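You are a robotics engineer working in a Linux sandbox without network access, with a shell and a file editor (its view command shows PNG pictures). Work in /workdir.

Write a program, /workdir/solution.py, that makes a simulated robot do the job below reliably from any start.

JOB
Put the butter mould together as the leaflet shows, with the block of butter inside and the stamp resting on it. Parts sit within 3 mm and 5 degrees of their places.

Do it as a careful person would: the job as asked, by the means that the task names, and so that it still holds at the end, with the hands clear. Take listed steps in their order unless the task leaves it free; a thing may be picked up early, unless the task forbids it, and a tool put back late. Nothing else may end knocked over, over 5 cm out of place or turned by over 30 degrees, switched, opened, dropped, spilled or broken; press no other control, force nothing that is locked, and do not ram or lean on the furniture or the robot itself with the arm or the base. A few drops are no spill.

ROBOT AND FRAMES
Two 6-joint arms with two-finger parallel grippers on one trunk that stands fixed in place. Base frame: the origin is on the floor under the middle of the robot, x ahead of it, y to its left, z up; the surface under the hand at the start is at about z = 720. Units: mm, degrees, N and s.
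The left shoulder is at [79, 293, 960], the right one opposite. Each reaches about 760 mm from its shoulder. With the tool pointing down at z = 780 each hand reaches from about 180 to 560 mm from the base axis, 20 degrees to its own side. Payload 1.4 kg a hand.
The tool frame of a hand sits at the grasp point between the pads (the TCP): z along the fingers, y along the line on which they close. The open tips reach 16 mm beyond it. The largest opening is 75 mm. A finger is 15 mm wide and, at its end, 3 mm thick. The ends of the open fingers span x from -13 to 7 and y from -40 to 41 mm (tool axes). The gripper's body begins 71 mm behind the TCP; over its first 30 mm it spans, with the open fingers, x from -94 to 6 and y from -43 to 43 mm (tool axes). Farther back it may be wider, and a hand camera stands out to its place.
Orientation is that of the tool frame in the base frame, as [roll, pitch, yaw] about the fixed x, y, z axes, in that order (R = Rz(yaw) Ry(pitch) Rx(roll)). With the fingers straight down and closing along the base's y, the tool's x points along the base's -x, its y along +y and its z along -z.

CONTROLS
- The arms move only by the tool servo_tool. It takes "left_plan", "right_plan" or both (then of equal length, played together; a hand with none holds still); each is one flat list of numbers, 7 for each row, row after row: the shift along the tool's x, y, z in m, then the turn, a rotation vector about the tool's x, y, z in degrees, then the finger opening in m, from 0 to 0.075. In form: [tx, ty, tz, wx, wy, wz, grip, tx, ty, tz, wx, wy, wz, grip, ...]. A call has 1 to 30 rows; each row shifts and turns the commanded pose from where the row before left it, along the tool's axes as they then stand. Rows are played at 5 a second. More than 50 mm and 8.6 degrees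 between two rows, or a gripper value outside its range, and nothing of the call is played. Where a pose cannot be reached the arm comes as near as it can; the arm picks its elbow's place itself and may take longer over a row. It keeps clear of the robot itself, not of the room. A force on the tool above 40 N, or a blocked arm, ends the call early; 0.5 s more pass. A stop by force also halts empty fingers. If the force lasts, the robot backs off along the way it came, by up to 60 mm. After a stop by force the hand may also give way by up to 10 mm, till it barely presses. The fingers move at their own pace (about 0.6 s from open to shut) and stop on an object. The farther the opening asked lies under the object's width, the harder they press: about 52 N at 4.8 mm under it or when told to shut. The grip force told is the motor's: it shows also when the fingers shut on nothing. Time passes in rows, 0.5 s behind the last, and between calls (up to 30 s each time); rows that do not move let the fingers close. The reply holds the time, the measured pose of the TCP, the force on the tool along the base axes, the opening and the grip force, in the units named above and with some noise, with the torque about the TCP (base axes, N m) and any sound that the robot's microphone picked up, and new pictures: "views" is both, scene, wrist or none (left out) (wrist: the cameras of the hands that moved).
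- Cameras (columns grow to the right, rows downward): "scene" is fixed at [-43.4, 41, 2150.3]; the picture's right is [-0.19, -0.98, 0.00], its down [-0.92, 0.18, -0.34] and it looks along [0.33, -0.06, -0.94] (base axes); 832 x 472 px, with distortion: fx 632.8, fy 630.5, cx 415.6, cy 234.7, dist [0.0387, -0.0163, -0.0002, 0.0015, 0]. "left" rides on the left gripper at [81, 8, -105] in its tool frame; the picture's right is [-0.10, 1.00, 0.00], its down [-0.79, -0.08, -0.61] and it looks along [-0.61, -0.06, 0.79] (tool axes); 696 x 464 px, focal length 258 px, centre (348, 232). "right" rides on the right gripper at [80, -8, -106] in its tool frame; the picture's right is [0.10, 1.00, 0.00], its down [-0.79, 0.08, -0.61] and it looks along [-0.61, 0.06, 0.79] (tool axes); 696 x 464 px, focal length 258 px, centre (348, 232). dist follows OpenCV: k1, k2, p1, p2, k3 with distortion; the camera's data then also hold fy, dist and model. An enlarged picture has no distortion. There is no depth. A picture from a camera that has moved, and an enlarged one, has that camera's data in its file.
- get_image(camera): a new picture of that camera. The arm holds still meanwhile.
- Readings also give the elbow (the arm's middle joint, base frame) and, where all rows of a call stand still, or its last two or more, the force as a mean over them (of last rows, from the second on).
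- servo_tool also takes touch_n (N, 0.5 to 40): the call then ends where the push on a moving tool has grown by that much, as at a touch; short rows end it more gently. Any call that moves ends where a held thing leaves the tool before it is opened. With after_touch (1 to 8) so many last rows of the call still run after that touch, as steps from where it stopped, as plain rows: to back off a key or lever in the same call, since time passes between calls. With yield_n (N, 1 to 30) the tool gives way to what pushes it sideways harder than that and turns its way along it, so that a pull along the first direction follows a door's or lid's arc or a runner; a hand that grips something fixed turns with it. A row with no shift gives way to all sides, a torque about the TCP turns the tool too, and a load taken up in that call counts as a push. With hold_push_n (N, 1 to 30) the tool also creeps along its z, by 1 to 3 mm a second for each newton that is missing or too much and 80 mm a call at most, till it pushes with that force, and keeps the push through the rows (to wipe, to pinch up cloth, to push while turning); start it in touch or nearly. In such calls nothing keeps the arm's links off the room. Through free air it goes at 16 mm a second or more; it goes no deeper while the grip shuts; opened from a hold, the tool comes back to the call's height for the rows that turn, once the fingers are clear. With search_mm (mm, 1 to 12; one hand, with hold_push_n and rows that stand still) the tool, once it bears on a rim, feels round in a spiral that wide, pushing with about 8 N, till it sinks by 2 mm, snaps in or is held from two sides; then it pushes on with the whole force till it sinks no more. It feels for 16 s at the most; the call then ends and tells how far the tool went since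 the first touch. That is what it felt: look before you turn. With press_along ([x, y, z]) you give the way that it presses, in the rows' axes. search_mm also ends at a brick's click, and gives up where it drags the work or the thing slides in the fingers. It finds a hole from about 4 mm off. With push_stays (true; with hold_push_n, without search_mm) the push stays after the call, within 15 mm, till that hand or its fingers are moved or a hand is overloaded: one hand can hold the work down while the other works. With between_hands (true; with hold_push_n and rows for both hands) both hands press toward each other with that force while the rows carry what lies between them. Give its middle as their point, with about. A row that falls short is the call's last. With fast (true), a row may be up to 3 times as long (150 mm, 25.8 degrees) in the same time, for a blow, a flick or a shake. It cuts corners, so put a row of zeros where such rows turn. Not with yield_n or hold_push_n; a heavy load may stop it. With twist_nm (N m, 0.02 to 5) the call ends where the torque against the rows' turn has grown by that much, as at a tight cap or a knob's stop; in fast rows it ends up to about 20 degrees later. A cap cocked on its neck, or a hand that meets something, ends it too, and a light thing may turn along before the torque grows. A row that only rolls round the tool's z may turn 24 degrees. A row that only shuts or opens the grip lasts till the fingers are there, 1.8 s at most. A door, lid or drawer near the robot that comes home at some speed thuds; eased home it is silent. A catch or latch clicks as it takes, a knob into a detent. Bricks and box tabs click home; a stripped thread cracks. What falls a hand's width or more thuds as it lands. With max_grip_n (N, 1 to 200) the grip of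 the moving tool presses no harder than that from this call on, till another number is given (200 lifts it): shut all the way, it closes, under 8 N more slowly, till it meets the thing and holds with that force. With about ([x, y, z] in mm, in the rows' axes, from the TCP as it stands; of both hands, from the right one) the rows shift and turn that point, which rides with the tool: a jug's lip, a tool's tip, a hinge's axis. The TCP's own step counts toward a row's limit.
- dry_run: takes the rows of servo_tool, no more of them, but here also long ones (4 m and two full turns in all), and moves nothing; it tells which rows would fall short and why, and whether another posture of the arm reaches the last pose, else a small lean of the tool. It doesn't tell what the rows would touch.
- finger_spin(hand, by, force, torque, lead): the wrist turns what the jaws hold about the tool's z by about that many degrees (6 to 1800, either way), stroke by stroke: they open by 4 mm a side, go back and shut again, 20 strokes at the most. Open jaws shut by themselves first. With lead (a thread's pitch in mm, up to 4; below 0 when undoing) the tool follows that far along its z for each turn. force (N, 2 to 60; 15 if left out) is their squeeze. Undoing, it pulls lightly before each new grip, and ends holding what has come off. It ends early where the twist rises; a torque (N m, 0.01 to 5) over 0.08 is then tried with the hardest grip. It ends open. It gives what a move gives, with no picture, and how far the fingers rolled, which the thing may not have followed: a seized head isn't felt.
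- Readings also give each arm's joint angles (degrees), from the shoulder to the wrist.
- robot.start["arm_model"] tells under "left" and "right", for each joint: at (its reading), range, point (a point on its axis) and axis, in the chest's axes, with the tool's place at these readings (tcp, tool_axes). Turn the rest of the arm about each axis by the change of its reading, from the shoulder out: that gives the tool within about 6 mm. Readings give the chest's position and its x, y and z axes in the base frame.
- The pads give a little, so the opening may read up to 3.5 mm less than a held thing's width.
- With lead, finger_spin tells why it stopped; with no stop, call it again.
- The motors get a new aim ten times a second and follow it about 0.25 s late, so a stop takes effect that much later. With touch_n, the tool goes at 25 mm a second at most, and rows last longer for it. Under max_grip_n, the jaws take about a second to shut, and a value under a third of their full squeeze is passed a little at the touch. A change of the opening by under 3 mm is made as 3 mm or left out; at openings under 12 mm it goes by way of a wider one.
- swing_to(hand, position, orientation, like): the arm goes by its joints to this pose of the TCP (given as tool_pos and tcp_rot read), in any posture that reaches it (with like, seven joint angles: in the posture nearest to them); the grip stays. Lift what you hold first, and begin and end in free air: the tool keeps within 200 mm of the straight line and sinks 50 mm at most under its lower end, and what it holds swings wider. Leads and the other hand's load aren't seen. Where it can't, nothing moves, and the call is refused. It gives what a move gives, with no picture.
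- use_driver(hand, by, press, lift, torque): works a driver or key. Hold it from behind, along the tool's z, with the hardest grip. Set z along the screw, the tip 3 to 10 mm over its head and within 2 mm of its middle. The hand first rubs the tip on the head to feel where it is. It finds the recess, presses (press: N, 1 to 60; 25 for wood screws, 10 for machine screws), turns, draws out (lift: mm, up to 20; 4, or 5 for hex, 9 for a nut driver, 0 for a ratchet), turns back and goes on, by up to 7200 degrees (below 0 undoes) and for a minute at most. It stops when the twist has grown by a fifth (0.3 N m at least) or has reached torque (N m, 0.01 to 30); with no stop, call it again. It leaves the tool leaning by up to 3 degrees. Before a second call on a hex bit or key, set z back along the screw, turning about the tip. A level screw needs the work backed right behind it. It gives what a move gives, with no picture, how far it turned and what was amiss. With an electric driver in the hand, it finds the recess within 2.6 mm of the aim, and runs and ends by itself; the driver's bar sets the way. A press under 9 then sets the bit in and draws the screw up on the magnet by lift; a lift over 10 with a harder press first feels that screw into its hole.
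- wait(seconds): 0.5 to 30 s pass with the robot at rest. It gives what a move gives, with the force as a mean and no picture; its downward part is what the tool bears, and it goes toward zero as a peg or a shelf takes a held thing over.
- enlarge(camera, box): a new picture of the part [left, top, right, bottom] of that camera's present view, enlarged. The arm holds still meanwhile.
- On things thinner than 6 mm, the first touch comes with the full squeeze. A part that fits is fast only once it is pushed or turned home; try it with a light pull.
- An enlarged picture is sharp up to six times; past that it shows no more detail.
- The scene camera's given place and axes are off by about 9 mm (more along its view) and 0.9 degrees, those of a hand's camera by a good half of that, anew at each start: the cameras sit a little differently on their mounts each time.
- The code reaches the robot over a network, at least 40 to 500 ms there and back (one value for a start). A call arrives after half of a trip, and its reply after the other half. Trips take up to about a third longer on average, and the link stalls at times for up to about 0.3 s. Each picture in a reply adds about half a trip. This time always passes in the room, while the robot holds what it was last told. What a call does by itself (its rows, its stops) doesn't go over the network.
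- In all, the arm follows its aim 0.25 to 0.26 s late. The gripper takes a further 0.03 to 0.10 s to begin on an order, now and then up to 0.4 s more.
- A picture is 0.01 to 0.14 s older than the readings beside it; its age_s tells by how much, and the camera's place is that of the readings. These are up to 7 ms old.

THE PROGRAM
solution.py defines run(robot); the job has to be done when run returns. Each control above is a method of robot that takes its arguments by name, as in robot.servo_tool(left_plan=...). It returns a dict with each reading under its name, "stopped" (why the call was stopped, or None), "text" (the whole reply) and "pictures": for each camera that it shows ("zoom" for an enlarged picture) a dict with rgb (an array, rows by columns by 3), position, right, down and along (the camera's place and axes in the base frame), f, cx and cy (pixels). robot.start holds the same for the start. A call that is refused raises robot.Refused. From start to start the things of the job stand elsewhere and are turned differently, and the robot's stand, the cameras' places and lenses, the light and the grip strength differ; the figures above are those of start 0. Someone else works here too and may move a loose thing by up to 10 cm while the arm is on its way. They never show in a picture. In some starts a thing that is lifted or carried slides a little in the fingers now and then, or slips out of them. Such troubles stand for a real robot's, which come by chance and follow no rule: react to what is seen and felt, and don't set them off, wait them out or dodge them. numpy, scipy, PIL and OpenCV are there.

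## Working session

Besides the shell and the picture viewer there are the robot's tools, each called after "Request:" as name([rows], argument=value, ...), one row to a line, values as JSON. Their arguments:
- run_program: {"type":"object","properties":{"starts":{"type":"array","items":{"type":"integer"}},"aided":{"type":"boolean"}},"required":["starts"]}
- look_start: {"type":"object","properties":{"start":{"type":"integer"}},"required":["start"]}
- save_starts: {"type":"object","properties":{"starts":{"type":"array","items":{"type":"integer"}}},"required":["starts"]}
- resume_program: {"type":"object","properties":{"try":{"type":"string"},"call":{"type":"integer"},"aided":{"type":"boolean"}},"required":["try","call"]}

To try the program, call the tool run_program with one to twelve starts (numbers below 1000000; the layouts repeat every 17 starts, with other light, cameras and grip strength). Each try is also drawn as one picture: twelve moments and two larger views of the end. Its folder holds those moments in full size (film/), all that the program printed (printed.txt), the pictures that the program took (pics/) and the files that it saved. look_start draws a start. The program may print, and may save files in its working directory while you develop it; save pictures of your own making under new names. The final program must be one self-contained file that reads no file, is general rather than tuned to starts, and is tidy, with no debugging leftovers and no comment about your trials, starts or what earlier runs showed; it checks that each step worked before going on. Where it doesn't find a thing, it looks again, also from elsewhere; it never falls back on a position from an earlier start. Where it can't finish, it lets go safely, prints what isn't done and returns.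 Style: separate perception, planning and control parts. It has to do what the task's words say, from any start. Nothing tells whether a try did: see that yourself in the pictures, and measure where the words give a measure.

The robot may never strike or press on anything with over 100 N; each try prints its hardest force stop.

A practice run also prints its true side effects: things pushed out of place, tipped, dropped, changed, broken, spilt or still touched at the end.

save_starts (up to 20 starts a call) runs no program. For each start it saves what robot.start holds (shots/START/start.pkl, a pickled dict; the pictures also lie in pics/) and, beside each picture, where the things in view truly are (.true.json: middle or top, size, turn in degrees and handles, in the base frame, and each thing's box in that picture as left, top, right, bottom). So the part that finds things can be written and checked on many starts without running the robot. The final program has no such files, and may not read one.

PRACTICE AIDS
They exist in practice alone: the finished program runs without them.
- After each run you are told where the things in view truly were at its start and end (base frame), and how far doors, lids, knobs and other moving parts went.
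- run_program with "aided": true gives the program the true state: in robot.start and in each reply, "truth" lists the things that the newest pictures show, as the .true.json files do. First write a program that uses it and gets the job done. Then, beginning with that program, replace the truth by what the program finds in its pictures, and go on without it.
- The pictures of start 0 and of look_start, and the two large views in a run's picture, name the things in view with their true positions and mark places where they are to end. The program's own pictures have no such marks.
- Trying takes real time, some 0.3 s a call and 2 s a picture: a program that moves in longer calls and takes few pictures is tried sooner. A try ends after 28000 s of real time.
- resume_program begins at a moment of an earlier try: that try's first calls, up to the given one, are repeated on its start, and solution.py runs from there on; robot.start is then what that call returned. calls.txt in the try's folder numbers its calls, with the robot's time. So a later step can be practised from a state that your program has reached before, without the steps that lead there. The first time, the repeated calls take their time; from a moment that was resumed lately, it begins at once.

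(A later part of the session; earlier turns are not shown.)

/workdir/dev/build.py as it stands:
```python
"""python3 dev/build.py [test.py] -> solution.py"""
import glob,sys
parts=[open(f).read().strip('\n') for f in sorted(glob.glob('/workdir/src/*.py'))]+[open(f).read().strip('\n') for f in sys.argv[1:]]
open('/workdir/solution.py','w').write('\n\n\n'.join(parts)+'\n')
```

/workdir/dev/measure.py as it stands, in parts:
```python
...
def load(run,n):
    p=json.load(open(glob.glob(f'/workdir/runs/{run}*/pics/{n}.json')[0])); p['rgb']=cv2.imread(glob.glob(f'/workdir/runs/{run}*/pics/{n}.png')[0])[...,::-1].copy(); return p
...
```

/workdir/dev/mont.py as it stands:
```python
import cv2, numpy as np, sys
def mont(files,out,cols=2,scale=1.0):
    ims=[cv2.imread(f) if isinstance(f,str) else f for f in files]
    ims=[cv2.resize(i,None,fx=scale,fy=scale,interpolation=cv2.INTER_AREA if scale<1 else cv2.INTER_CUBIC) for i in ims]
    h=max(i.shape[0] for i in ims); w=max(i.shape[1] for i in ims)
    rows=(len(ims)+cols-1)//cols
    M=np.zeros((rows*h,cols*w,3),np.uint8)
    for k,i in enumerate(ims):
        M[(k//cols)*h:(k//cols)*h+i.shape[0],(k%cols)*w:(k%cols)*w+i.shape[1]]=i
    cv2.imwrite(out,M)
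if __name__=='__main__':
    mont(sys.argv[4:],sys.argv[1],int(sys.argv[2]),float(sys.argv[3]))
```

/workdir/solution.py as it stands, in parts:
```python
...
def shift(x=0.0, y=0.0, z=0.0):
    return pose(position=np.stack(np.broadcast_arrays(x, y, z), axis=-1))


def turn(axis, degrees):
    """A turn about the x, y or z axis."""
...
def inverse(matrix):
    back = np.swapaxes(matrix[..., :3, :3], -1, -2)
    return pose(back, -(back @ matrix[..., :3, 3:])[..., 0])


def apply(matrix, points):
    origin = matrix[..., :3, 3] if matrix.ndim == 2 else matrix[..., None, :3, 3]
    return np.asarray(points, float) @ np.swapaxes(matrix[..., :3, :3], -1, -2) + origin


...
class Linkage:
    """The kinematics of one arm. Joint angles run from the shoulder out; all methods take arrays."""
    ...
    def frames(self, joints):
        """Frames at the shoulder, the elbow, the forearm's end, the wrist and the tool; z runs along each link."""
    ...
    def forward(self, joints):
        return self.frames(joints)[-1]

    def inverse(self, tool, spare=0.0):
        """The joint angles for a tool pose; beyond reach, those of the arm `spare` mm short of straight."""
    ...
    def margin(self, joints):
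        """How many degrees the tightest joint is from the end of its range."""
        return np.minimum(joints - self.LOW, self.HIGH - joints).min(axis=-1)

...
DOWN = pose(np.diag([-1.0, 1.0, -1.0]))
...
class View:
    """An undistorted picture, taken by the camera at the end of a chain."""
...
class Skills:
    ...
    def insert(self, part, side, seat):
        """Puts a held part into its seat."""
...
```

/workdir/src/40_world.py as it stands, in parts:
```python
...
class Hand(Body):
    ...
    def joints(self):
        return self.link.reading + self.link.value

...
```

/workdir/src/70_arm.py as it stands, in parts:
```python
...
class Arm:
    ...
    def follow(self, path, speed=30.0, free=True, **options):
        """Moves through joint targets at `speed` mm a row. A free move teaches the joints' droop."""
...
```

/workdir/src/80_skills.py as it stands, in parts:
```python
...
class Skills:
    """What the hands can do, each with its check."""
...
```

View /workdir/dev/m1.png

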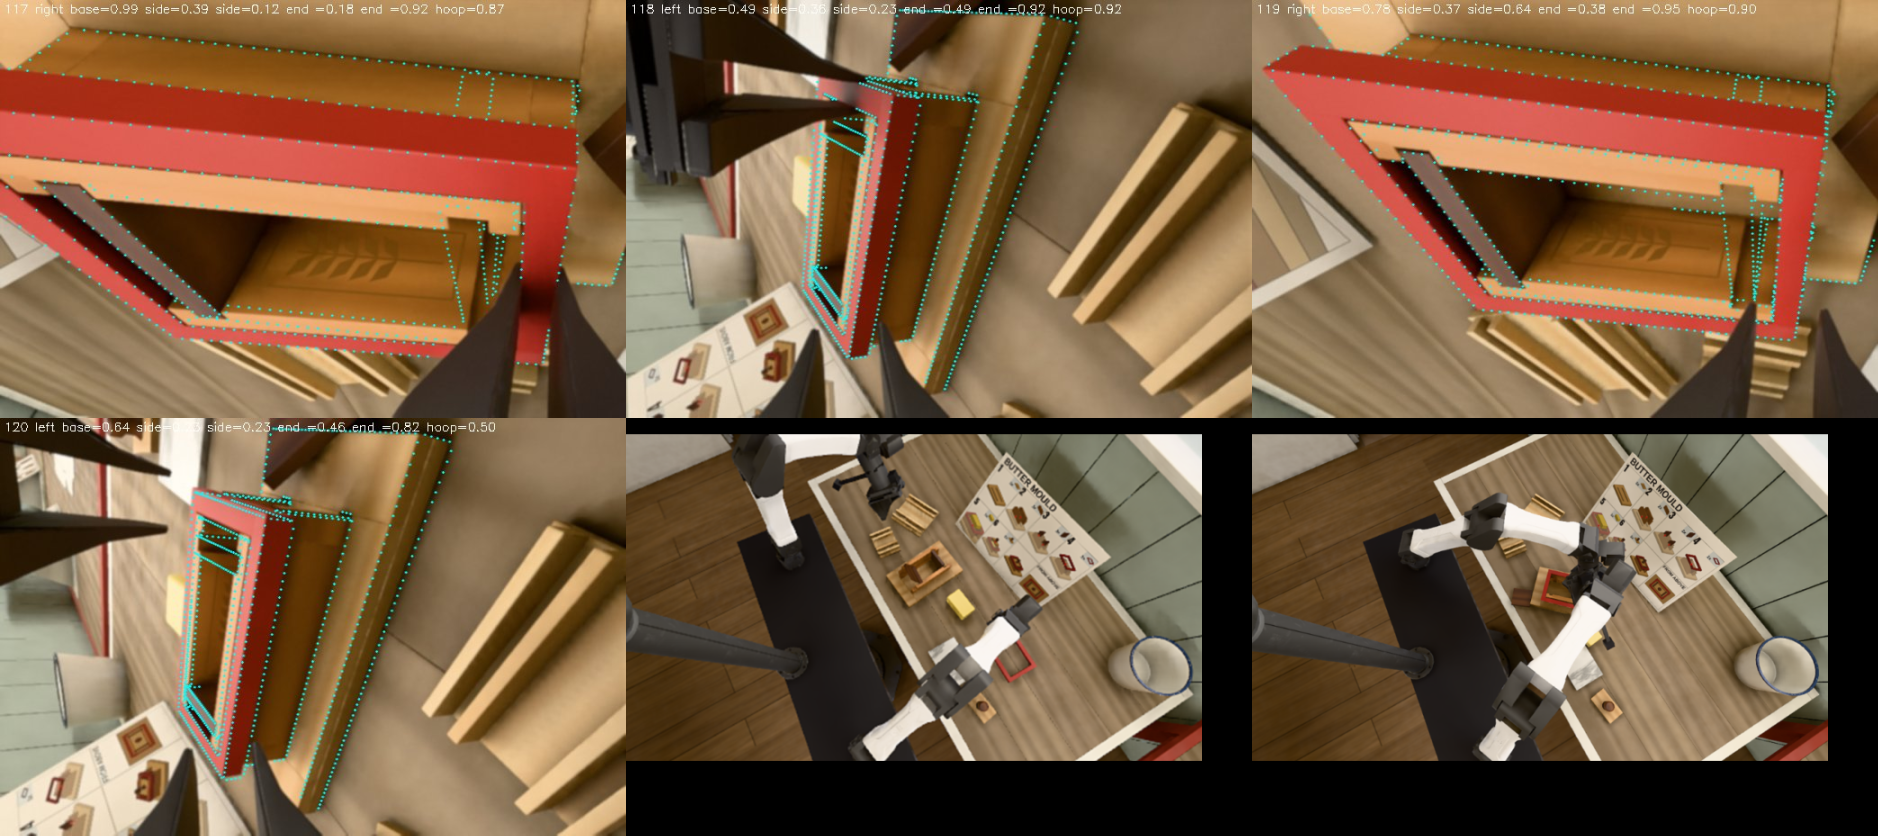

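```bash
cd /workdir && grep -v "^  look" runs/011_start5/printed.txt | cut -c1-200 | head -48; sed -n '/===== end board/,/===== end board/p' runs/011_start5/printed.txt | grep look | head -24 | cut -c1-150
```

```text
True
True
===== side board 0.0 left [-3.  0. 61.  0.  0.  0.]
in hand [ 1.15  0.44 -1.    0.61 -0.15  0.08] 11.5
REL [ 5.69 -3.08 14.85 -8.05 -3.77 -0.1 ] wanted [ 5.75 -2.94 12.41 -8.   -3.99 -0.28] sd [0.08 0.1  0.12 0.13 0.07 0.06] base [437.78 124.31] -169.1
REL [ 6.92  0.61 12.94 -8.63 -4.11 -0.05] wanted [ 5.75  4.06  9.41 -8.   -3.99 -0.28] sd [0.08 0.12 0.12 0.13 0.07 0.07] base [437.77 124.25] -169.1
REL [ 9.12  0.81  9.5  -0.4  -4.2   0.39] wanted [ 5.81  2.    6.58  0.   -4.    0.  ] sd [0.09 0.12 0.14 0.14 0.07 0.06] base [437.46 125.06] -169.3
REL [-0.23 -0.2   7.8  -0.21 -4.79  0.22] wanted [-5.19  0.    5.58  0.   -4.    0.  ] sd [0.1  0.11 0.15 0.14 0.07 0.06] base [437.75 125.29] -169.5
REL [-0.1   0.26  1.3   0.43 -0.86 -0.26] wanted [-4.  0. -3.  0.  0.  0.] sd [0.09 0.13 0.16 0.16 0.07 0.07] base [438.02 125.15] -169.4
REL [ 0.23  0.33 -0.13  0.06  0.07 -0.23] wanted [ 0.  0. -8.  0.  0.  0.] sd [0.1  0.13 0.16 0.16 0.07 0.07] base [438.   125.46] -169.5
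REL [ 4.86 -2.52 -5.22 -2.   -0.15 -0.35] wanted [0. 0. 0. 0. 0. 0.] sd [0.94 0.51 0.82 0.44 0.59 0.11] base [437.91 125.49] -169.4
===== side board 1.1608056216753182 left [-17.  -0.  61.   0.   0. 180.]
in hand [-3.21  0.77  0.24  0.79  0.68  0.23] 11.5
REL [ 4.88  3.05 15.58  7.85 -4.16  0.34] wanted [ 5.75  2.94 12.41  8.   -3.99  0.28] sd [0.2  0.11 0.14 0.13 0.12 0.09] base [436.66 126.64] -169.5
REL [ 5.    2.09 14.77  8.86 -3.88 -0.44] wanted [ 5.75 -4.06  9.41  8.   -3.99  0.28] sd [0.17 0.12 0.13 0.13 0.11 0.09] base [436.62 126.88] -169.4
REL [ 3.23  0.26  7.32  0.6  -3.55 -0.36] wanted [ 5.81 -2.    6.58  0.   -4.    0.  ] sd [0.31 0.15 0.3  0.16 0.19 0.12] base [436.55 126.44] -169.5
REL [-1.81  0.73  7.99  0.13 -5.02 -0.01] wanted [-5.19  0.    5.58  0.   -4.    0.  ] sd [0.17 0.13 0.16 0.15 0.13 0.1 ] base [435.91 127.27] -169.5
REL [-1.92  0.12 -1.76  0.11 -0.76 -0.37] wanted [-4.  0. -3.  0.  0.  0.] sd [0.27 0.18 0.28 0.18 0.21 0.1 ] base [435.95 126.75] -169.5
REL [-1.97  0.47 -1.11  0.43 -0.64 -0.28] wanted [ 0.  0. -8.  0.  0.  0.] sd [0.15 0.16 0.16 0.16 0.12 0.11] base [436.3  126.84] -169.7
REL [-1.83  0.18 -1.53  0.78 -1.02 -0.05] wanted [0. 0. 0. 0. 0. 0.] sd [0.58 0.33 0.55 0.28 0.46 0.1 ] base [436.12 126.85] -169.6
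===== end board 5.092609615631076e-05 left [-3.  0. 52.  0.  0.  0.]
in hand [ 1.51  0.45  0.91  0.47 -0.82  0.13] 9.0
REL [-0.23  1.26 61.23  7.83 -7.62  0.78] wanted [ 1.59  2.95 61.14  7.99 -7.99  0.56] sd [0.21 0.17 0.29 0.16 0.18 0.19] base [435.56 126.5 ] -169.7
REL [ 0.91 -0.89 61.92  8.44 -8.02  1.06] wanted [ 1.59 -3.05 58.14  7.99 -7.99  0.56] sd [0.2  0.17 0.29 0.16 0.18 0.19] base [435.56 126.62] -169.7
REL [-0.06 -0.68 62.23  0.21 -8.51 -0.14] wanted [-2.31 -1.   55.45  0.   -8.    0.  ] sd [0.26 0.22 0.34 0.18 0.21 0.22] base [435.35 127.05] -169.5
REL [-0.79 -0.01 57.84  0.13 -0.44  0.56] wanted [-2.  0. 46.  0.  0.  0.] sd [0.36 0.24 0.35 0.2  0.25 0.23] base [435.06 127.  ] -169.3
REL [-1.23  0.7  57.46  0.77 -0.23  0.04] wanted [ 0.  0. 25.  0.  0.  0.] sd [0.37 0.19 0.33 0.18 0.24 0.2 ] base [435.73 126.41] -169.7
REL [-0.2   1.06 54.62  0.97 -0.36  0.24] wanted [ 0.  0. -6.  0.  0.  0.] sd [0.43 0.19 0.51 0.18 0.26 0.21] base [436.07 126.22] -169.8
REL [ 7.99  5.82  0.2   1.07 -1.41 -0.09] wanted [0. 0. 0. 0. 0. 0.] sd [1.5 1.5 2.  2.  2.  1. ] base [436.09 126.23] -169.8
===== end board 0.1111111111111111 left [ -4.     0.    51.39   0.   -10.     0.  ]
in hand [ 1.58  0.    1.17  0.18 -0.21  0.06] 9.0
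REL [ 1.75  2.44 63.09  8.   -7.97  0.44] wanted [ 1.59  2.95 61.14  7.99 -7.99  0.56] sd [0.25 0.17 0.19 0.14 0.22 0.16] base [435.87 126.28] -170.0
REL [ 1.24 -2.12 61.29  8.06 -8.26  0.69] wanted [ 1.59 -3.05 58.14  7.99 -7.99  0.56] sd [0.28 0.19 0.19 0.14 0.21 0.18] base [435.8  126.35] -170.0
REL [-0.78  0.32 57.24  0.29 -8.18 -0.52] wanted [-2.31 -1.   55.45  0.   -8.    0.  ] sd [0.34 0.19 0.18 0.15 0.23 0.17] base [435.74 126.41] -169.9
REL [-1.28  1.79 48.54  0.28  0.01  0.05] wanted [-2.  0. 46.  0.  0.  0.] sd [0.36 0.21 0.24 0.16 0.23 0.18] base [435.7  126.41] -170.0
REL [ 0.1   0.88 26.26  0.05 -0.12 -0.12] wanted [ 0.  0. 25.  0.  0.  0.] sd [0.34 0.2  0.25 0.16 0.25 0.19] base [435.69 126.36] -169.9
REL [ 0.14  0.48  2.37  0.12 -0.08 -0.13] wanted [ 0.  0. -6.  0.  0.  0.] sd [0.35 0.23 0.27 0.17 0.29 0.23] base [435.7  126.43] -169.8
REL [ 1.35  1.2  -0.31 -1.57 -0.52  0.04] wanted [0. 0. 0. 0. 0. 0.] sd [0.7  0.24 0.18 0.28 0.43 0.24] base [435.64 126.41] -169.8
===== hoop 4.063990839167932 right [ 73.1    4.87  21.61 -15.69 -15.69 -89.  ]
in hand [ 0.05  0.74 -1.35  0.31  0.25 -0.17] 11.2
REL [ 2.85  6.57 16.91 -4.67  1.84  0.06] wanted [ 3.16  4.15 15.85 -5.    2.    0.09] sd [0.1  0.14 0.1  0.1  0.08 0.09] base [436.29 125.85] -169.9
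REL [-2.6  -0.15 14.87 -4.72  1.69 -0.14] wanted [-2.84 -2.85 13.85 -5.    2.    0.09] sd [0.09 0.11 0.1  0.1  0.08 0.08] base [436.25 125.84] -169.9
REL [-2.51 -1.04  5.87 -0.3  -0.11 -0.03] wanted [-2. -2.  4.  0.  0.  0.] sd [0.11 0.13 0.09 0.09 0.08 0.1 ] base [436.16 125.86] -170.0
REL [-2.01 -0.39  0.2  -0.19 -0.25 -0.28] wanted [ 0.  0. -6.  0.  0.  0.] sd [0.13 0.14 0.11 0.1  0.09 0.12] base [435.85 126.28] -170.0
REL [-3.9  -0.3  -1.22 -0.74 -0.64 -0.19] wanted [0. 0. 0. 0. 0. 0.] sd [0.14 0.22 0.22 0.17 0.16 0.16] base [436.11 126.  ] -170.1
===== butter 3.8022425899883965 left [ -4.87   0.    49.61   0.   -20.     0.  ]
MISHAP the left arm was stopped: out of reach
  look 49 left shor=0.81 end =0.86 end =0.83 [ 0.12 -1.17  0.6  -1.37  0.93 -1.92]
  look 50 left shor=0.78 end =0.81 end =0.80 [ 0.14 -1.19  0.64 -1.48  1.23 -1.91]
  look 51 left shor=0.75 end =0.83 end =0.74 [ 0.18 -1.17  0.67 -1.41  1.02 -1.86]
  look 52 left end =0.82 [ 0.18 -1.16  0.67 -1.43  1.03 -1.85]
  look 53 left base=0.79 side=0.90 side=0.80 end =0.74 [-0.25 -0.46  0.27 -1.17  0.6  -1.21]
  look 54 right base=0.36 side=0.95 side=0.90 end =0.43 [ 1.08 -0.58 -0.53 -1.09  2.25  3.69]
  look 55 left base=0.66 side=0.90 side=0.79 end =0.64 [-0.33 -0.43  0.12 -1.06  0.54 -1.25]
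  look 56 right base=0.53 side=0.96 side=0.91 end =0.35 [ 1.13 -0.62 -0.63 -0.97  2.35  3.71]
  look 57 left base=0.54 side=0.91 side=0.74 end =0.66 [-0.35 -0.38  0.13 -1.13  0.48 -1.35]
  look 58 right base=0.44 side=0.97 side=0.92 end =0.32 [ 1.14 -0.65 -0.64 -0.94  2.38  3.71]
  look 59 left base=0.58 side=0.91 side=0.81 end =0.66 [-0.34 -0.41  0.13 -1.12  0.54 -1.33]
  look 60 right base=0.45 side=0.98 side=0.90 end =0.31 [ 1.15 -0.67 -0.65 -0.92  2.4   3.73]
  look 61 left base=0.67 side=0.91 side=0.82 end =0.70 [-0.31 -0.39  0.17 -1.02  0.57 -1.34]
  look 62 right base=0.49 side=0.96 side=0.91 end =0.31 [ 1.15 -0.7  -0.64 -0.91  2.42  3.73]
  look 63 left base=0.42 side=0.97 side=0.44 end =0.86 [-0.26 -0.48  0.06 -0.86  0.55 -1.43]
  look 64 right base=0.47 side=0.90 side=0.86 end =0.38 [ 1.17 -0.69 -0.67 -0.88  2.42  3.74]
  look 65 left base=0.25 side=0.98 side=0.24 end =0.86 [-0.28 -0.52  0.13 -0.83  0.59 -1.44]
  look 66 right base=0.49 side=0.84 side=0.60 end =0.38 [ 1.17 -0.71 -0.65 -0.89  2.43  3.76]
  look 67 left base=0.53 side=0.95 side=0.83 end =0.70 [-0.28 -0.63  0.06 -0.8   0.6  -1.09]
  look 68 right base=0.45 side=0.96 side=0.87 end =0.31 [ 1.17 -0.7  -0.68 -0.86  2.43  3.74]
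  look 69 left base=0.50 side=0.53 side=0.53 end =0.70 [-0.25 -0.86 -0.38 -0.84  0.49 -1.31]
  look 70 right base=0.49 side=0.88 side=0.85 end =0.45 [ 1.19 -0.72 -0.66 -0.87  2.44  3.78]
  look 71 left base=0.57 side=0.46 side=0.07 end =0.30 [-0.36 -0.76 -0.21  0.13  0.99 -1.34]
  look 72 right base=0.54 side=0.37 side=0.44 end =0.30 [ 1.19 -0.73 -0.66 -0.87  2.44  3.78]
```

```bash
cd /workdir && python3 dev/mont.py dev/m1.png 3 0.9 runs/011_start5/ov_0{57,58,61,62,63,64}.jpg
```

```text
(no output)
```

View /workdir/dev/m1.png

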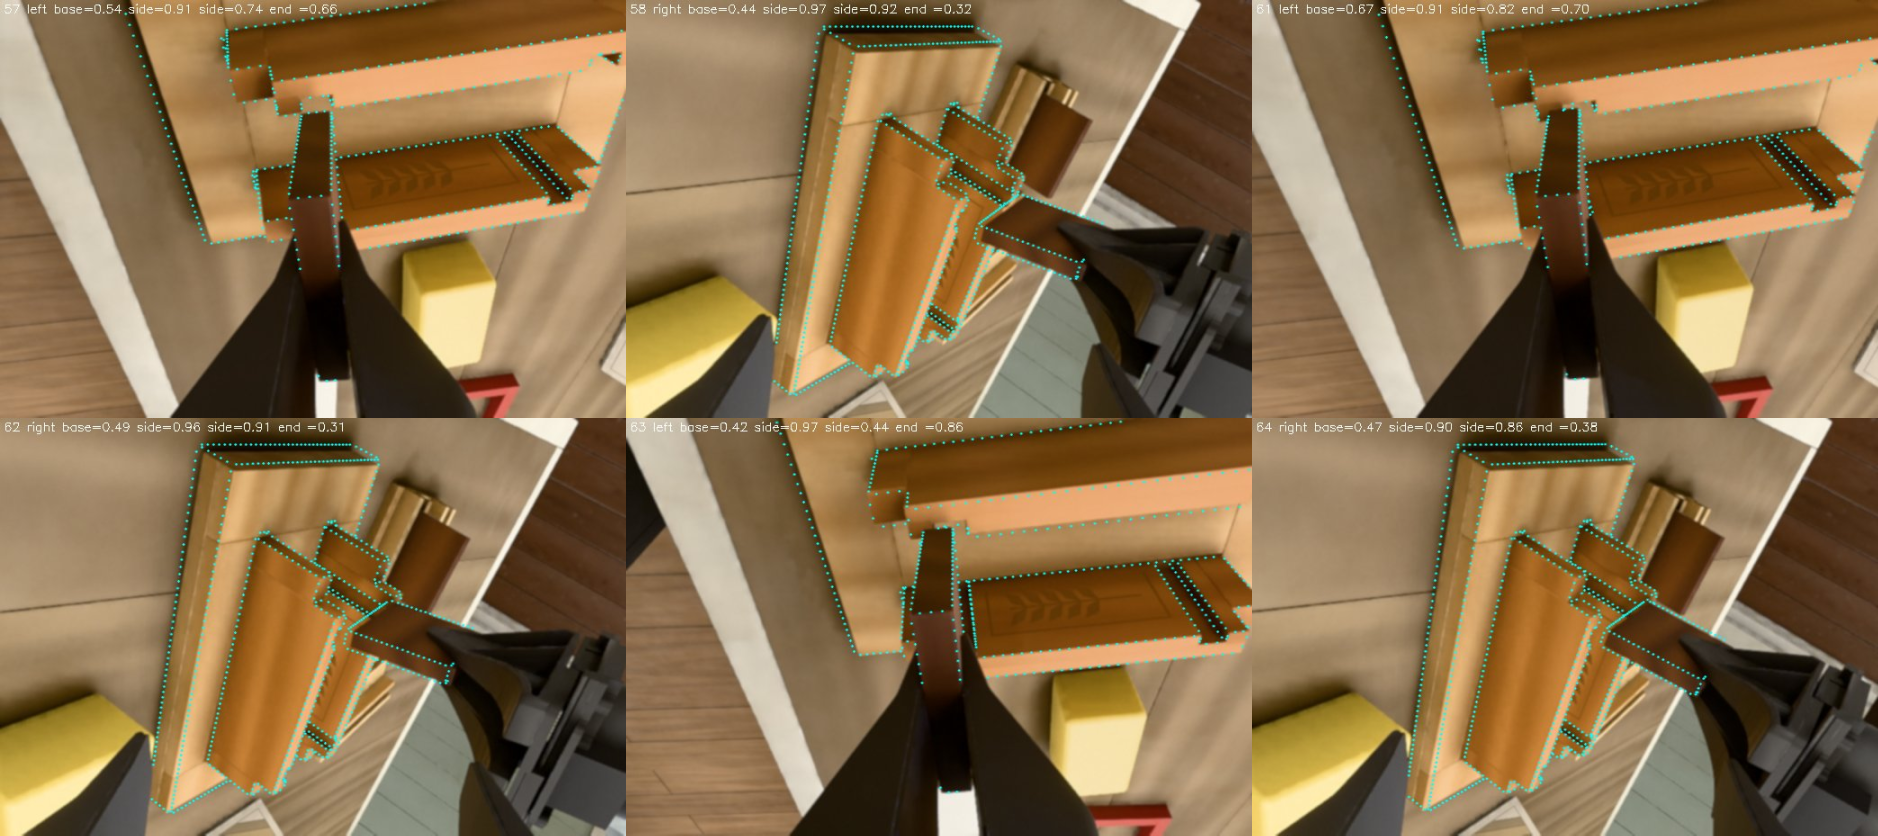

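```bash
cd /workdir
python3 dev/build.py && cat > /tmp/post.py <<'EOF'
import sys; sys.path.insert(0,'/workdir')
from solution import *
np.set_printoptions(precision=1,suppress=True,linewidth=200)
L=Linkage('left')
for x,y,z,p,r in [(270,420,1020,15,25),(260,400,1040,15,22),(280,400,1060,15,22),(300,390,1060,18,22),(300,400,1100,18,22),(250,400,1000,15,22)]:
    T=shift(x,y,z)@turn('x',-r)@turn('y',-p)@DOWN
    q=L.inverse(T); F=L.frames(q)
    print(q,L.margin(q),'cam',apply(T,[81,8,-105]),'elbow',F[1][:3,3],'wrist',F[3][:3,3],'z',T[:3,2],np.abs(L.forward(q)-T).max().round(3))
EOF
python3 /tmp/post.py; cat dev/t_cal.py; python3 - <<'EOF'
import pickle
s=pickle.load(open('/workdir/shots/0/start.pkl','rb')); print(s.keys()); print({k:(v if k!='rgb' else v.shape) for k,v in s['pictures']['left'].items()})
print(s['arm_model']['left'])
EOF
```

```text
[-42.6   4.6  93.2  87.8  61.6 -40.7] 0.1587318750039799 cam [ 164.6  461.3 1089.5] elbow [  90.2  327.7 1223.2] wrist [ 269.5  492.7 1175.9] z [ 0.3 -0.4 -0.9] 0.0
[-39.5  -1.4  93.8  89.5  63.7 -37. ] -1.5045946576553888 cam [ 154.6  437.6 1111.6] elbow [  70.6  308.7 1223.9] wrist [ 259.5  464.4 1199.5] z [ 0.3 -0.4 -0.9] 0.0
[-36.8   2.7  85.   92.9  63.6 -34.1] -4.924813926333101 cam [ 174.6  437.6 1131.6] elbow [  86.1  319.6 1223.7] wrist [ 279.5  464.4 1219.5] z [ 0.3 -0.4 -0.9] 0.0
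[-33.8   2.2  85.7  88.4  62.1 -29.3] -0.3760018298179233 cam [ 190.5  425.4 1126.4] elbow [  84.9  316.6 1223.8] wrist [ 290.5  454.3 1219.2] z [ 0.3 -0.4 -0.9] 0.0
[-35.5   7.2  70.5  99.5  62.  -31.2] -11.48673834442269 cam [ 190.5  435.4 1166.4] elbow [ 103.1  330.7 1221.9] wrist [ 290.5  464.3 1259.2] z [ 0.3 -0.4 -0.9] 0.0
[-41.   -3.9 105.3  81.2  63.7 -38.6] 6.825786276463347 cam [ 144.6  437.6 1071.6] elbow [  61.7  301.5 1223.4] wrist [ 249.5  464.4 1159.5] z [ 0.3 -0.4 -0.9] 0.0
import sys,pickle,time; sys.path.insert(0,'/workdir')
from solution import *
np.set_printoptions(precision=2,suppress=True,linewidth=200)
for s in range(0,17):
    st=pickle.load(open(f'/workdir/shots/{s}/start.pkl','rb'))
    class R: start=st
    arms={h:Arm(R,h) for h in ('left','right')}; w=World(R,arms)
    for h in arms:
        hand=w.hands[h]; f=Body('f',FingerOutline(75),hand.link); m=w.mount(h); t=time.time()
        r=fit_edges(w.belief,w.cameras[h],[f],list,w.rng); print(s,h,r,to_twist(inverse(m)@w.mount(h)),w.belief.spread(w.cameras[h].chain,hand.chain),round(time.time()-t,2))
dict_keys(['stopped', 'text', 'time_s', 'left_tool_pos', 'left_tcp_rot', 'left_contact_force', 'left_ft_torque', 'left_grip_width', 'left_grasp_force', 'left_joint angles', 'left_elbow', 'right_tool_pos', 'right_tcp_rot', 'right_contact_force', 'right_ft_torque', 'right_grip_width', 'right_grasp_force', 'right_joint angles', 'right_elbow', 'chest position', 'chest axes', 'pictures', 'arm_model'])
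{'position': array([ 268.8,  192.8, 1044.7]), 'right': array([ 0.1088,  0.9941, -0.0028]), 'down': array([ 0.7864, -0.0844,  0.6119]), 'along': array([ 0.608 , -0.0688, -0.7909]), 'f': 257.9, 'cx': 348.0, 'cy': 232.0, 'age_s': 0.026, 'rgb': (464, 696, 3)}
{'at': [19.3, 18.2, 0.0, 92.41, 69.33, 89.79, 18.6], 'range': [[-148.0, 173.0], [-88.0, 118.0], [0.0, 0.0], [2.0, 175.0], [-88.0, 88.0], [2.0, 178.0], [-118.0, 118.0]], 'point': [[60.0, 300.0, -40.9], [78.9, 293.4, 0.0], [78.9, 293.4, 0.0], [156.7, 266.1, 250.8], [393.1, 183.3, 220.7], [430.4, 170.2, 146.7], [393.1, 183.2, 111.4]], 'axis': [[0.0, 0.0, -1.0], [0.3306, 0.9438, 0.0], [0.0, 0.0, 0.0], [0.3306, 0.9438, 0.0], [0.3306, 0.9438, 0.0], [0.9438, -0.3306, 0.001], [0.0003, 0.0037, 1.0]], 'slides': [False, False, False, False, False, False, False], 'tcp': [349.1, 183.2, -19.6], 'tool_axes': [[-0.9999, 0.0122, 0.0002], [0.0122, 0.9999, -0.0037], [-0.0003, -0.0037, -1.0]]}
```

```bash
cd /workdir && cat > dev/t_survey.py <<'EOF'
import pickle
POST=np.array([-30,5,97,72,62,-24.0])
def run(robot):
    k=Skills(robot); out={'start':robot.start}
    for s in k.arms:
        k.follow(s,[POST],40); print(s,k.arms[s].joints.round(1),k.arms[s].reply[s+'_tool_pos'])
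    for c in ('left','right','scene'):
        out[c]=robot.get_image(camera=c)
    pickle.dump({a:dict(b) for a,b in out.items()},open('survey.pkl','wb'))
EOF
python3 dev/build.py dev/t_survey.py
```

```text
(no output)
```

Request:
run_program(starts=[17,18,19,20,21,22,23,24,25,26,27,28], aided=true)

```text
start 17: the program ran to its end; ended at 6 s after 5 calls; force stops 0; side effects: none; picture: runs/012_start17/film.png
truly, at the start (base frame, mm): butter mould base middle [416.0, -8.0, 731.0], turned -6.0 degrees; grooved side board middle [656.0, 288.0, 763.0], turned -67.0 degrees; dark end board middle [369.0, 131.0, 758.0], turned -116.0 degrees; grooved side board middle [582.0, 258.0, 763.0], turned -67.0 degrees; dark end board middle [395.0, 185.0, 758.0], turned -116.0 degrees; mould hoop middle [563.0, -204.0, 728.0], turned -105.0 degrees; block of cold butter middle [334.0, -241.0, 753.0], turned 93.0 degrees; butter stamp middle [504.0, -473.0, 749.0], turned 121.0 degrees; short board rack middle [382.0, 158.0, 732.0], turned -26.0 degrees; butter slab middle [358.0, -213.0, 725.0], turned -100.0 degrees; long board rack middle [619.0, 273.0, 732.0], turned -67.0 degrees
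truly, at the end (base frame, mm): butter mould base middle [416.0, -8.0, 731.0], turned -6.0 degrees; grooved side board middle [656.0, 288.0, 763.0], turned -67.0 degrees; dark end board middle [369.0, 131.0, 758.0], turned -116.0 degrees; grooved side board middle [582.0, 258.0, 763.0], turned -67.0 degrees; dark end board middle [395.0, 185.0, 758.0], turned -116.0 degrees; mould hoop middle [563.0, -204.0, 728.0], turned -105.0 degrees; block of cold butter middle [334.0, -241.0, 753.0], turned 93.0 degrees; butter stamp middle [504.0, -473.0, 749.0], turned 121.0 degrees; butter slab middle [358.0, -213.0, 725.0], turned -100.0 degrees; short board rack middle [382.0, 158.0, 732.0], turned -26.0 degrees; long board rack middle [619.0, 273.0, 732.0], turned -67.0 degrees
left [-30.4   4.3  97.   72.4  62.7 -23.5] [329.5, 387.7, 1000.7]
right [-30.5   4.3  97.5  71.9  62.6 -23.5] [329.5, -388.3, 999.4]

start 18: the program ran to its end; ended at 4 s after 5 calls; force stops 0; side effects: none; picture: runs/012_start18/film.png
truly, at the start (base frame, mm): butter mould base middle [340.0, 32.0, 731.0], turned -87.0 degrees; grooved side board middle [612.0, 238.0, 763.0], turned -113.0 degrees; dark end board middle [392.0, 238.0, 758.0], turned -106.0 degrees; grooved side board middle [539.0, 269.0, 763.0], turned -113.0 degrees; dark end board middle [409.0, 296.0, 758.0], turned -106.0 degrees; mould hoop middle [683.0, -251.0, 728.0], turned -101.0 degrees; block of cold butter middle [550.0, -99.0, 753.0], turned 169.0 degrees; butter stamp middle [563.0, -417.0, 749.0], turned -105.0 degrees; short board rack middle [400.0, 267.0, 732.0], turned -16.0 degrees; long board rack middle [576.0, 254.0, 732.0], turned -113.0 degrees
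truly, at the end (base frame, mm): butter mould base middle [340.0, 32.0, 731.0], turned -87.0 degrees; grooved side board middle [612.0, 238.0, 763.0], turned -113.0 degrees; dark end board middle [392.0, 238.0, 758.0], turned -106.0 degrees; grooved side board middle [539.0, 269.0, 763.0], turned -113.0 degrees; dark end board middle [409.0, 296.0, 758.0], turned -106.0 degrees; mould hoop middle [683.0, -251.0, 728.0], turned -101.0 degrees; block of cold butter middle [550.0, -99.0, 753.0], turned 169.0 degrees; butter stamp middle [563.0, -417.0, 749.0], turned -105.0 degrees; short board rack middle [400.0, 267.0, 732.0], turned -16.0 degrees; long board rack middle [576.0, 254.0, 732.0], turned -113.0 degrees; butter slab middle [505.0, -96.0, 725.0], turned -104.0 degrees
left [-30.3   3.8  97.7  71.9  62.7 -23.5] [328.9, 387.0, 1000.5]
right [-29.9   4.6  97.3  71.9  62.9 -24. ] [330.7, -387.1, 998.5]

start 19: the program ran to its end; ended at 6 s after 5 calls; force stops 0; side effects: none; picture: runs/012_start19/film.png
truly, at the start (base frame, mm): butter mould base middle [629.0, -29.0, 731.0], turned -108.0 degrees; grooved side board middle [780.0, 175.0, 763.0], turned -167.0 degrees; dark end board middle [510.0, 117.0, 758.0], turned -97.0 degrees; grooved side board middle [762.0, 253.0, 763.0], turned -167.0 degrees; dark end board middle [517.0, 177.0, 758.0], turned -97.0 degrees; mould hoop middle [400.0, -368.0, 728.0], turned 131.0 degrees; block of cold butter middle [364.0, -94.0, 751.0], turned -41.0 degrees; butter stamp middle [207.0, -198.0, 749.0], turned -137.0 degrees; butter slab middle [328.0, -35.0, 725.0], turned -122.0 degrees; short board rack middle [513.0, 147.0, 732.0], turned -7.0 degrees
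truly, at the end (base frame, mm): butter mould base middle [629.0, -29.0, 731.0], turned -108.0 degrees; grooved side board middle [780.0, 175.0, 763.0], turned -167.0 degrees; dark end board middle [510.0, 117.0, 758.0], turned -97.0 degrees; grooved side board middle [762.0, 253.0, 763.0], turned -167.0 degrees; dark end board middle [517.0, 177.0, 758.0], turned -97.0 degrees; mould hoop middle [400.0, -368.0, 728.0], turned 131.0 degrees; block of cold butter middle [364.0, -94.0, 751.0], turned -41.0 degrees; butter stamp middle [207.0, -198.0, 749.0], turned -137.0 degrees; whey pail middle [494.0, -639.0, 790.0], turned -131.0 degrees; short board rack middle [513.0, 147.0, 732.0], turned -7.0 degrees
left [-30.4   4.7  96.9  72.2  62.5 -23.7] [330.9, 388.1, 999.5]
right [-30.1   4.3  97.1  72.1  62.7 -23.6] [330.7, -387.1, 1001.1]

start 20: the program ran to its end; ended at 6 s after 5 calls; force stops 0; side effects: none; picture: runs/012_start20/film.png
truly, at the start (base frame, mm): butter mould base middle [487.0, 50.0, 731.0], turned 173.0 degrees; grooved side board middle [614.0, 312.0, 763.0], turned -104.0 degrees; dark end board middle [384.0, 261.0, 758.0], turned -100.0 degrees; grooved side board middle [537.0, 331.0, 763.0], turned -104.0 degrees; dark end board middle [395.0, 320.0, 758.0], turned -100.0 degrees; mould hoop middle [621.0, -243.0, 728.0], turned 79.0 degrees; block of cold butter middle [367.0, -486.0, 743.0], turned -145.0 degrees; butter stamp middle [561.0, -468.0, 749.0], turned 97.0 degrees; butter slab middle [376.0, -220.0, 725.0], turned -88.0 degrees; short board rack middle [390.0, 291.0, 732.0], turned -10.0 degrees; long board rack middle [575.0, 321.0, 732.0], turned -104.0 degrees
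truly, at the end (base frame, mm): butter mould base middle [487.0, 50.0, 731.0], turned 173.0 degrees; grooved side board middle [614.0, 312.0, 763.0], turned -104.0 degrees; dark end board middle [384.0, 261.0, 758.0], turned -100.0 degrees; grooved side board middle [537.0, 331.0, 763.0], turned -104.0 degrees; dark end board middle [395.0, 320.0, 758.0], turned -100.0 degrees; mould hoop middle [621.0, -243.0, 728.0], turned 79.0 degrees; block of cold butter middle [367.0, -486.0, 743.0], turned -145.0 degrees; butter stamp middle [561.0, -468.0, 749.0], turned 97.0 degrees; short board rack middle [390.0, 291.0, 732.0], turned -10.0 degrees; butter slab middle [376.0, -220.0, 725.0], turned -88.0 degrees; long board rack middle [575.0, 321.0, 732.0], turned -104.0 degrees
left [-29.9   4.4  96.8  71.8  62.3 -24.3] [334.0, 387.1, 1001.5]
right [-30.2   4.2  97.5  71.8  62.5 -23.4] [330.2, -386.5, 999.5]

start 21: the program ran to its end; ended at 7 s after 5 calls; force stops 0; side effects: none; picture: runs/012_start21/film.png
truly, at the start (base frame, mm): butter mould base middle [485.0, 19.0, 731.0], turned 172.0 degrees; grooved side board middle [608.0, 262.0, 763.0], turned -100.0 degrees; dark end board middle [397.0, 165.0, 758.0], turned -58.0 degrees; grooved side board middle [530.0, 276.0, 763.0], turned -100.0 degrees; dark end board middle [366.0, 216.0, 758.0], turned -58.0 degrees; mould hoop middle [553.0, -147.0, 728.0], turned -2.0 degrees; block of cold butter middle [488.0, -282.0, 743.0], turned 58.0 degrees; butter stamp middle [404.0, -434.0, 749.0], turned -43.0 degrees; short board rack middle [382.0, 190.0, 732.0], turned 32.0 degrees; butter slab middle [397.0, -194.0, 725.0], turned -89.0 degrees; long board rack middle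 [569.0, 269.0, 732.0], turned -100.0 degrees
truly, at the end (base frame, mm): butter mould base middle [485.0, 19.0, 731.0], turned 172.0 degrees; grooved side board middle [608.0, 262.0, 763.0], turned -100.0 degrees; dark end board middle [397.0, 165.0, 758.0], turned -58.0 degrees; grooved side board middle [530.0, 276.0, 763.0], turned -100.0 degrees; dark end board middle [366.0, 216.0, 758.0], turned -58.0 degrees; mould hoop middle [553.0, -147.0, 728.0], turned -2.0 degrees; block of cold butter middle [488.0, -282.0, 743.0], turned 58.0 degrees; butter stamp middle [404.0, -434.0, 749.0], turned -43.0 degrees; short board rack middle [382.0, 190.0, 732.0], turned 32.0 degrees; butter slab middle [397.0, -194.0, 725.0], turned -89.0 degrees; long board rack middle [569.0, 269.0, 732.0], turned -100.0 degrees
left [-30.7   4.5  98.   71.6  62.4 -23.8] [329.3, 388.6, 996.3]
right [-30.4   4.7  97.2  71.7  62.3 -23.5] [332.2, -387.9, 998.8]

start 22: the program ran to its end; ended at 5 s after 5 calls; force stops 0; side effects: none; picture: runs/012_start22/film.png
truly, at the start (base frame, mm): butter mould base middle [434.0, 125.0, 731.0], turned -170.0 degrees; grooved side board middle [540.0, 369.0, 763.0], turned -62.0 degrees; dark end board middle [358.0, 270.0, 758.0], turned -90.0 degrees; grooved side board middle [470.0, 331.0, 763.0], turned -62.0 degrees; dark end board middle [358.0, 330.0, 758.0], turned -90.0 degrees; mould hoop middle [562.0, -239.0, 728.0], turned 94.0 degrees; block of cold butter middle [492.0, -31.0, 743.0], turned -79.0 degrees; butter stamp middle [400.0, -344.0, 749.0], turned 103.0 degrees; short board rack middle [358.0, 300.0, 732.0], turned 0.0 degrees; butter slab middle [381.0, -191.0, 725.0], turned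 -85.0 degrees; long board rack middle [505.0, 350.0, 732.0], turned -62.0 degrees
truly, at the end (base frame, mm): butter mould base middle [434.0, 125.0, 731.0], turned -170.0 degrees; grooved side board middle [540.0, 369.0, 763.0], turned -62.0 degrees; dark end board middle [358.0, 270.0, 758.0], turned -90.0 degrees; grooved side board middle [470.0, 331.0, 763.0], turned -62.0 degrees; dark end board middle [358.0, 330.0, 758.0], turned -90.0 degrees; mould hoop middle [562.0, -239.0, 728.0], turned 94.0 degrees; block of cold butter middle [492.0, -31.0, 743.0], turned -79.0 degrees; butter stamp middle [400.0, -344.0, 749.0], turned 103.0 degrees; short board rack middle [358.0, 300.0, 732.0], turned 0.0 degrees; long board rack middle [505.0, 350.0, 732.0], turned -62.0 degrees; butter slab middle [381.0, -191.0, 725.0], turned -85.0 degrees
left [-30.2   5.9  97.7  71.2  62.8 -23.5] [332.5, 388.6, 990.5]
right [-30.    4.3  96.9  70.8  62.9 -24. ] [335.9, -390.0, 1001.2]

start 23: the program ran to its end; ended at 5 s after 5 calls; force stops 0; side effects: none; picture: runs/012_start23/film.png
truly, at the start (base frame, mm): butter mould base middle [443.0, 58.0, 731.0], turned 149.0 degrees; grooved side board middle [688.0, 313.0, 763.0], turned -77.0 degrees; dark end board middle [321.0, 254.0, 758.0], turned -93.0 degrees; grooved side board middle [610.0, 295.0, 763.0], turned -77.0 degrees; dark end board middle [325.0, 314.0, 758.0], turned -93.0 degrees; mould hoop middle [344.0, -379.0, 728.0], turned -69.0 degrees; block of cold butter middle [590.0, -128.0, 743.0], turned 140.0 degrees; butter stamp middle [550.0, -258.0, 749.0], turned 62.0 degrees; short board rack middle [323.0, 284.0, 732.0], turned -3.0 degrees; butter slab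 middle [349.0, -198.0, 725.0], turned -93.0 degrees; long board rack middle [649.0, 304.0, 732.0], turned -77.0 degrees
truly, at the end (base frame, mm): butter mould base middle [443.0, 58.0, 731.0], turned 149.0 degrees; grooved side board middle [688.0, 313.0, 763.0], turned -77.0 degrees; dark end board middle [321.0, 254.0, 758.0], turned -93.0 degrees; grooved side board middle [610.0, 295.0, 763.0], turned -77.0 degrees; dark end board middle [325.0, 314.0, 758.0], turned -93.0 degrees; mould hoop middle [344.0, -379.0, 728.0], turned -69.0 degrees; block of cold butter middle [590.0, -128.0, 743.0], turned 140.0 degrees; butter stamp middle [550.0, -258.0, 749.0], turned 62.0 degrees; short board rack middle [323.0, 284.0, 732.0], turned -3.0 degrees; butter slab middle [349.0, -198.0, 725.0], turned -93.0 degrees; long board rack middle [649.0, 304.0, 732.0], turned -77.0 degrees
left [-30.5   4.2  97.3  71.8  62.4 -23.6] [330.8, 388.1, 1000.6]
right [-29.8   4.6  96.5  72.1  62.8 -23.8] [333.2, -386.8, 1001.6]

start 24: the program ran to its end; ended at 5 s after 5 calls; force stops 0; side effects: none; picture: runs/012_start24/film.png
truly, at the start (base frame, mm): butter mould base middle [468.0, 63.0, 731.0], turned -171.0 degrees; grooved side board middle [651.0, 295.0, 763.0], turned -89.0 degrees; dark end board middle [477.0, 329.0, 758.0], turned -79.0 degrees; grooved side board middle [571.0, 294.0, 763.0], turned -89.0 degrees; dark end board middle [466.0, 388.0, 758.0], turned -79.0 degrees; mould hoop middle [585.0, -289.0, 728.0], turned 155.0 degrees; block of cold butter middle [531.0, -152.0, 743.0], turned -11.0 degrees; butter stamp middle [366.0, -318.0, 749.0], turned -63.0 degrees; butter slab middle [381.0, -160.0, 725.0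], turned -89.0 degrees; short board rack middle [471.0, 358.0, 732.0], turned 11.0 degrees
truly, at the end (base frame, mm): butter mould base middle [468.0, 63.0, 731.0], turned -171.0 degrees; grooved side board middle [651.0, 295.0, 763.0], turned -89.0 degrees; dark end board middle [477.0, 329.0, 758.0], turned -79.0 degrees; grooved side board middle [571.0, 294.0, 763.0], turned -89.0 degrees; dark end board middle [466.0, 388.0, 758.0], turned -79.0 degrees; mould hoop middle [585.0, -289.0, 728.0], turned 155.0 degrees; block of cold butter middle [531.0, -152.0, 743.0], turned -11.0 degrees; butter stamp middle [366.0, -318.0, 749.0], turned -63.0 degrees; short board rack middle [471.0, 358.0, 732.0], turned 11.0 degrees; butter slab middle [381.0, -160.0, 725.0], turned -89.0 degrees; long board rack middle [611.0, 294.0, 732.0], turned -89.0 degrees
left [-30.    4.1  97.3  72.3  62.5 -24.1] [329.8, 385.1, 1000.9]
right [-29.5   3.9  97.5  70.4  62.7 -23.6] [336.1, -386.4, 1000.6]

start 25: the program ran to its end; ended at 7 s after 5 calls; force stops 0; side effects: none; picture: runs/012_start25/film.png
truly, at the start (base frame, mm): butter mould base middle [520.0, -124.0, 731.0], turned -4.0 degrees; grooved side board middle [676.0, 82.0, 763.0], turned -95.0 degrees; dark end board middle [442.0, 158.0, 758.0], turned -121.0 degrees; grooved side board middle [596.0, 89.0, 763.0], turned -95.0 degrees; dark end board middle [473.0, 210.0, 758.0], turned -121.0 degrees; mould hoop middle [586.0, -418.0, 728.0], turned 45.0 degrees; block of cold butter middle [340.0, -141.0, 743.0], turned -116.0 degrees; butter stamp middle [350.0, -525.0, 749.0], turned -88.0 degrees; short board rack middle [458.0, 184.0, 732.0], turned -31.0 degrees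; butter slab middle [378.0, -327.0, 725.0], turned -94.0 degrees; long board rack middle [636.0, 86.0, 732.0], turned -95.0 degrees
truly, at the end (base frame, mm): butter mould base middle [520.0, -124.0, 731.0], turned -4.0 degrees; grooved side board middle [676.0, 82.0, 763.0], turned -95.0 degrees; dark end board middle [442.0, 158.0, 758.0], turned -121.0 degrees; grooved side board middle [596.0, 89.0, 763.0], turned -95.0 degrees; dark end board middle [473.0, 210.0, 758.0], turned -121.0 degrees; mould hoop middle [586.0, -418.0, 728.0], turned 45.0 degrees; block of cold butter middle [340.0, -141.0, 743.0], turned -116.0 degrees; butter stamp middle [350.0, -525.0, 749.0], turned -88.0 degrees; butter slab middle [378.0, -327.0, 725.0], turned -94.0 degrees; short board rack middle [458.0, 184.0, 732.0], turned -31.0 degrees
left [-30.2   4.3  97.3  72.1  62.8 -23.3] [329.9, 387.0, 1000.0]
right [-30.4   4.3  97.4  72.1  62.7 -23.5] [329.2, -387.8, 999.1]

start 26: the program ran to its end; ended at 5 s after 5 calls; force stops 0; side effects: none; picture: runs/012_start26/film.png
truly, at the start (base frame, mm): butter mould base middle [534.0, -118.0, 731.0], turned -110.0 degrees; grooved side board middle [551.0, 132.0, 763.0], turned -101.0 degrees; dark end board middle [332.0, 141.0, 758.0], turned -76.0 degrees; grooved side board middle [472.0, 147.0, 763.0], turned -101.0 degrees; dark end board middle [318.0, 199.0, 758.0], turned -76.0 degrees; mould hoop middle [548.0, -475.0, 728.0], turned 31.0 degrees; block of cold butter middle [298.0, -286.0, 749.0], turned -85.0 degrees; butter stamp middle [364.0, -500.0, 749.0], turned 52.0 degrees; butter slab middle [368.0, -358.0, 725.0], turned -94.0 degrees; short board rack middle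 [325.0, 170.0, 732.0], turned 14.0 degrees; long board rack middle [511.0, 140.0, 732.0], turned -101.0 degrees; butter mould leaflet middle [786.0, -114.0, 853.0], turned -82.0 degrees
truly, at the end (base frame, mm): butter mould base middle [534.0, -118.0, 731.0], turned -110.0 degrees; grooved side board middle [551.0, 132.0, 763.0], turned -101.0 degrees; dark end board middle [332.0, 141.0, 758.0], turned -76.0 degrees; grooved side board middle [472.0, 147.0, 763.0], turned -101.0 degrees; dark end board middle [318.0, 199.0, 758.0], turned -76.0 degrees; mould hoop middle [548.0, -475.0, 728.0], turned 31.0 degrees; block of cold butter middle [298.0, -286.0, 749.0], turned -85.0 degrees; butter stamp middle [364.0, -500.0, 749.0], turned 52.0 degrees; butter slab middle [368.0, -358.0, 725.0], turned -94.0 degrees; short board rack middle [325.0, 170.0, 732.0], turned 14.0 degrees; long board rack middle [511.0, 140.0, 732.0], turned -101.0 degrees
left [-29.9   4.4  96.8  72.4  62.6 -24.1] [331.3, 385.9, 1001.7]
right [-30.3   4.2  97.1  72.3  62.6 -23.6] [329.6, -387.4, 1000.9]

start 27: the program ran to its end; ended at 5 s after 5 calls; force stops 0; side effects: none; picture: runs/012_start27/film.png
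truly, at the start (base frame, mm): butter mould base middle [456.0, 2.0, 731.0], turned -119.0 degrees; grooved side board middle [535.0, 302.0, 763.0], turned -85.0 degrees; dark end board middle [351.0, 225.0, 758.0], turned -82.0 degrees; grooved side board middle [455.0, 296.0, 763.0], turned -85.0 degrees; dark end board middle [343.0, 284.0, 758.0], turned -82.0 degrees; mould hoop middle [490.0, -351.0, 728.0], turned 87.0 degrees; block of cold butter middle [346.0, -190.0, 753.0], turned 8.0 degrees; butter stamp middle [300.0, -522.0, 749.0], turned -165.0 degrees; short board rack middle [347.0, 255.0, 732.0], turned 8.0 degrees; long board rack middle [495.0, 299.0, 732.0], turned -85.0 degrees; butter slab middle [337.0, -236.0, 725.0], turned -89.0 degrees
truly, at the end (base frame, mm): butter mould base middle [456.0, 2.0, 731.0], turned -119.0 degrees; grooved side board middle [535.0, 302.0, 763.0], turned -85.0 degrees; dark end board middle [351.0, 225.0, 758.0], turned -82.0 degrees; grooved side board middle [455.0, 296.0, 763.0], turned -85.0 degrees; dark end board middle [343.0, 284.0, 758.0], turned -82.0 degrees; mould hoop middle [490.0, -351.0, 728.0], turned 87.0 degrees; block of cold butter middle [346.0, -190.0, 753.0], turned 8.0 degrees; butter stamp middle [300.0, -522.0, 749.0], turned -165.0 degrees; short board rack middle [347.0, 255.0, 732.0], turned 8.0 degrees; butter slab middle [337.0, -236.0, 725.0], turned -89.0 degrees; long board rack middle [495.0, 299.0, 732.0], turned -85.0 degrees
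left [-30.5   4.2  97.2  72.3  62.7 -24.1] [329.1, 388.6, 1000.9]
right [-30.1   4.3  96.8  72.4  62.7 -24.1] [330.7, -387.2, 1002.2]

start 28: the program ran to its end; ended at 5 s after 5 calls; force stops 0; side effects: none; picture: runs/012_start28/film.png
truly, at the start (base frame, mm): butter mould base middle [530.0, -120.0, 731.0], turned -121.0 degrees; grooved side board middle [691.0, 196.0, 763.0], turned -68.0 degrees; dark end board middle [497.0, 141.0, 758.0], turned -91.0 degrees; grooved side board middle [617.0, 165.0, 763.0], turned -68.0 degrees; dark end board middle [498.0, 201.0, 758.0], turned -91.0 degrees; mould hoop middle [605.0, -445.0, 728.0], turned -83.0 degrees; block of cold butter middle [358.0, -274.0, 743.0], turned 87.0 degrees; butter stamp middle [475.0, -516.0, 749.0], turned -91.0 degrees; butter slab middle [444.0, -338.0, 725.0], turned -92.0 degrees; short board rack middle [498.0, 171.0, 732.0], turned -1.0 degrees
truly, at the end (base frame, mm): butter mould base middle [530.0, -120.0, 731.0], turned -121.0 degrees; grooved side board middle [691.0, 196.0, 763.0], turned -68.0 degrees; dark end board middle [497.0, 141.0, 758.0], turned -91.0 degrees; grooved side board middle [617.0, 165.0, 763.0], turned -68.0 degrees; dark end board middle [498.0, 201.0, 758.0], turned -91.0 degrees; mould hoop middle [605.0, -445.0, 728.0], turned -83.0 degrees; block of cold butter middle [358.0, -274.0, 743.0], turned 87.0 degrees; butter stamp middle [475.0, -516.0, 749.0], turned -91.0 degrees; butter slab middle [444.0, -338.0, 725.0], turned -92.0 degrees; short board rack middle [498.0, 171.0, 732.0], turned -1.0 degrees
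left [-29.6   4.1  97.1  72.4  62.8 -23.5] [330.2, 384.2, 1001.6]
right [-30.3   4.3  97.5  72.1  62.4 -23.7] [329.6, -386.5, 999.3]
```

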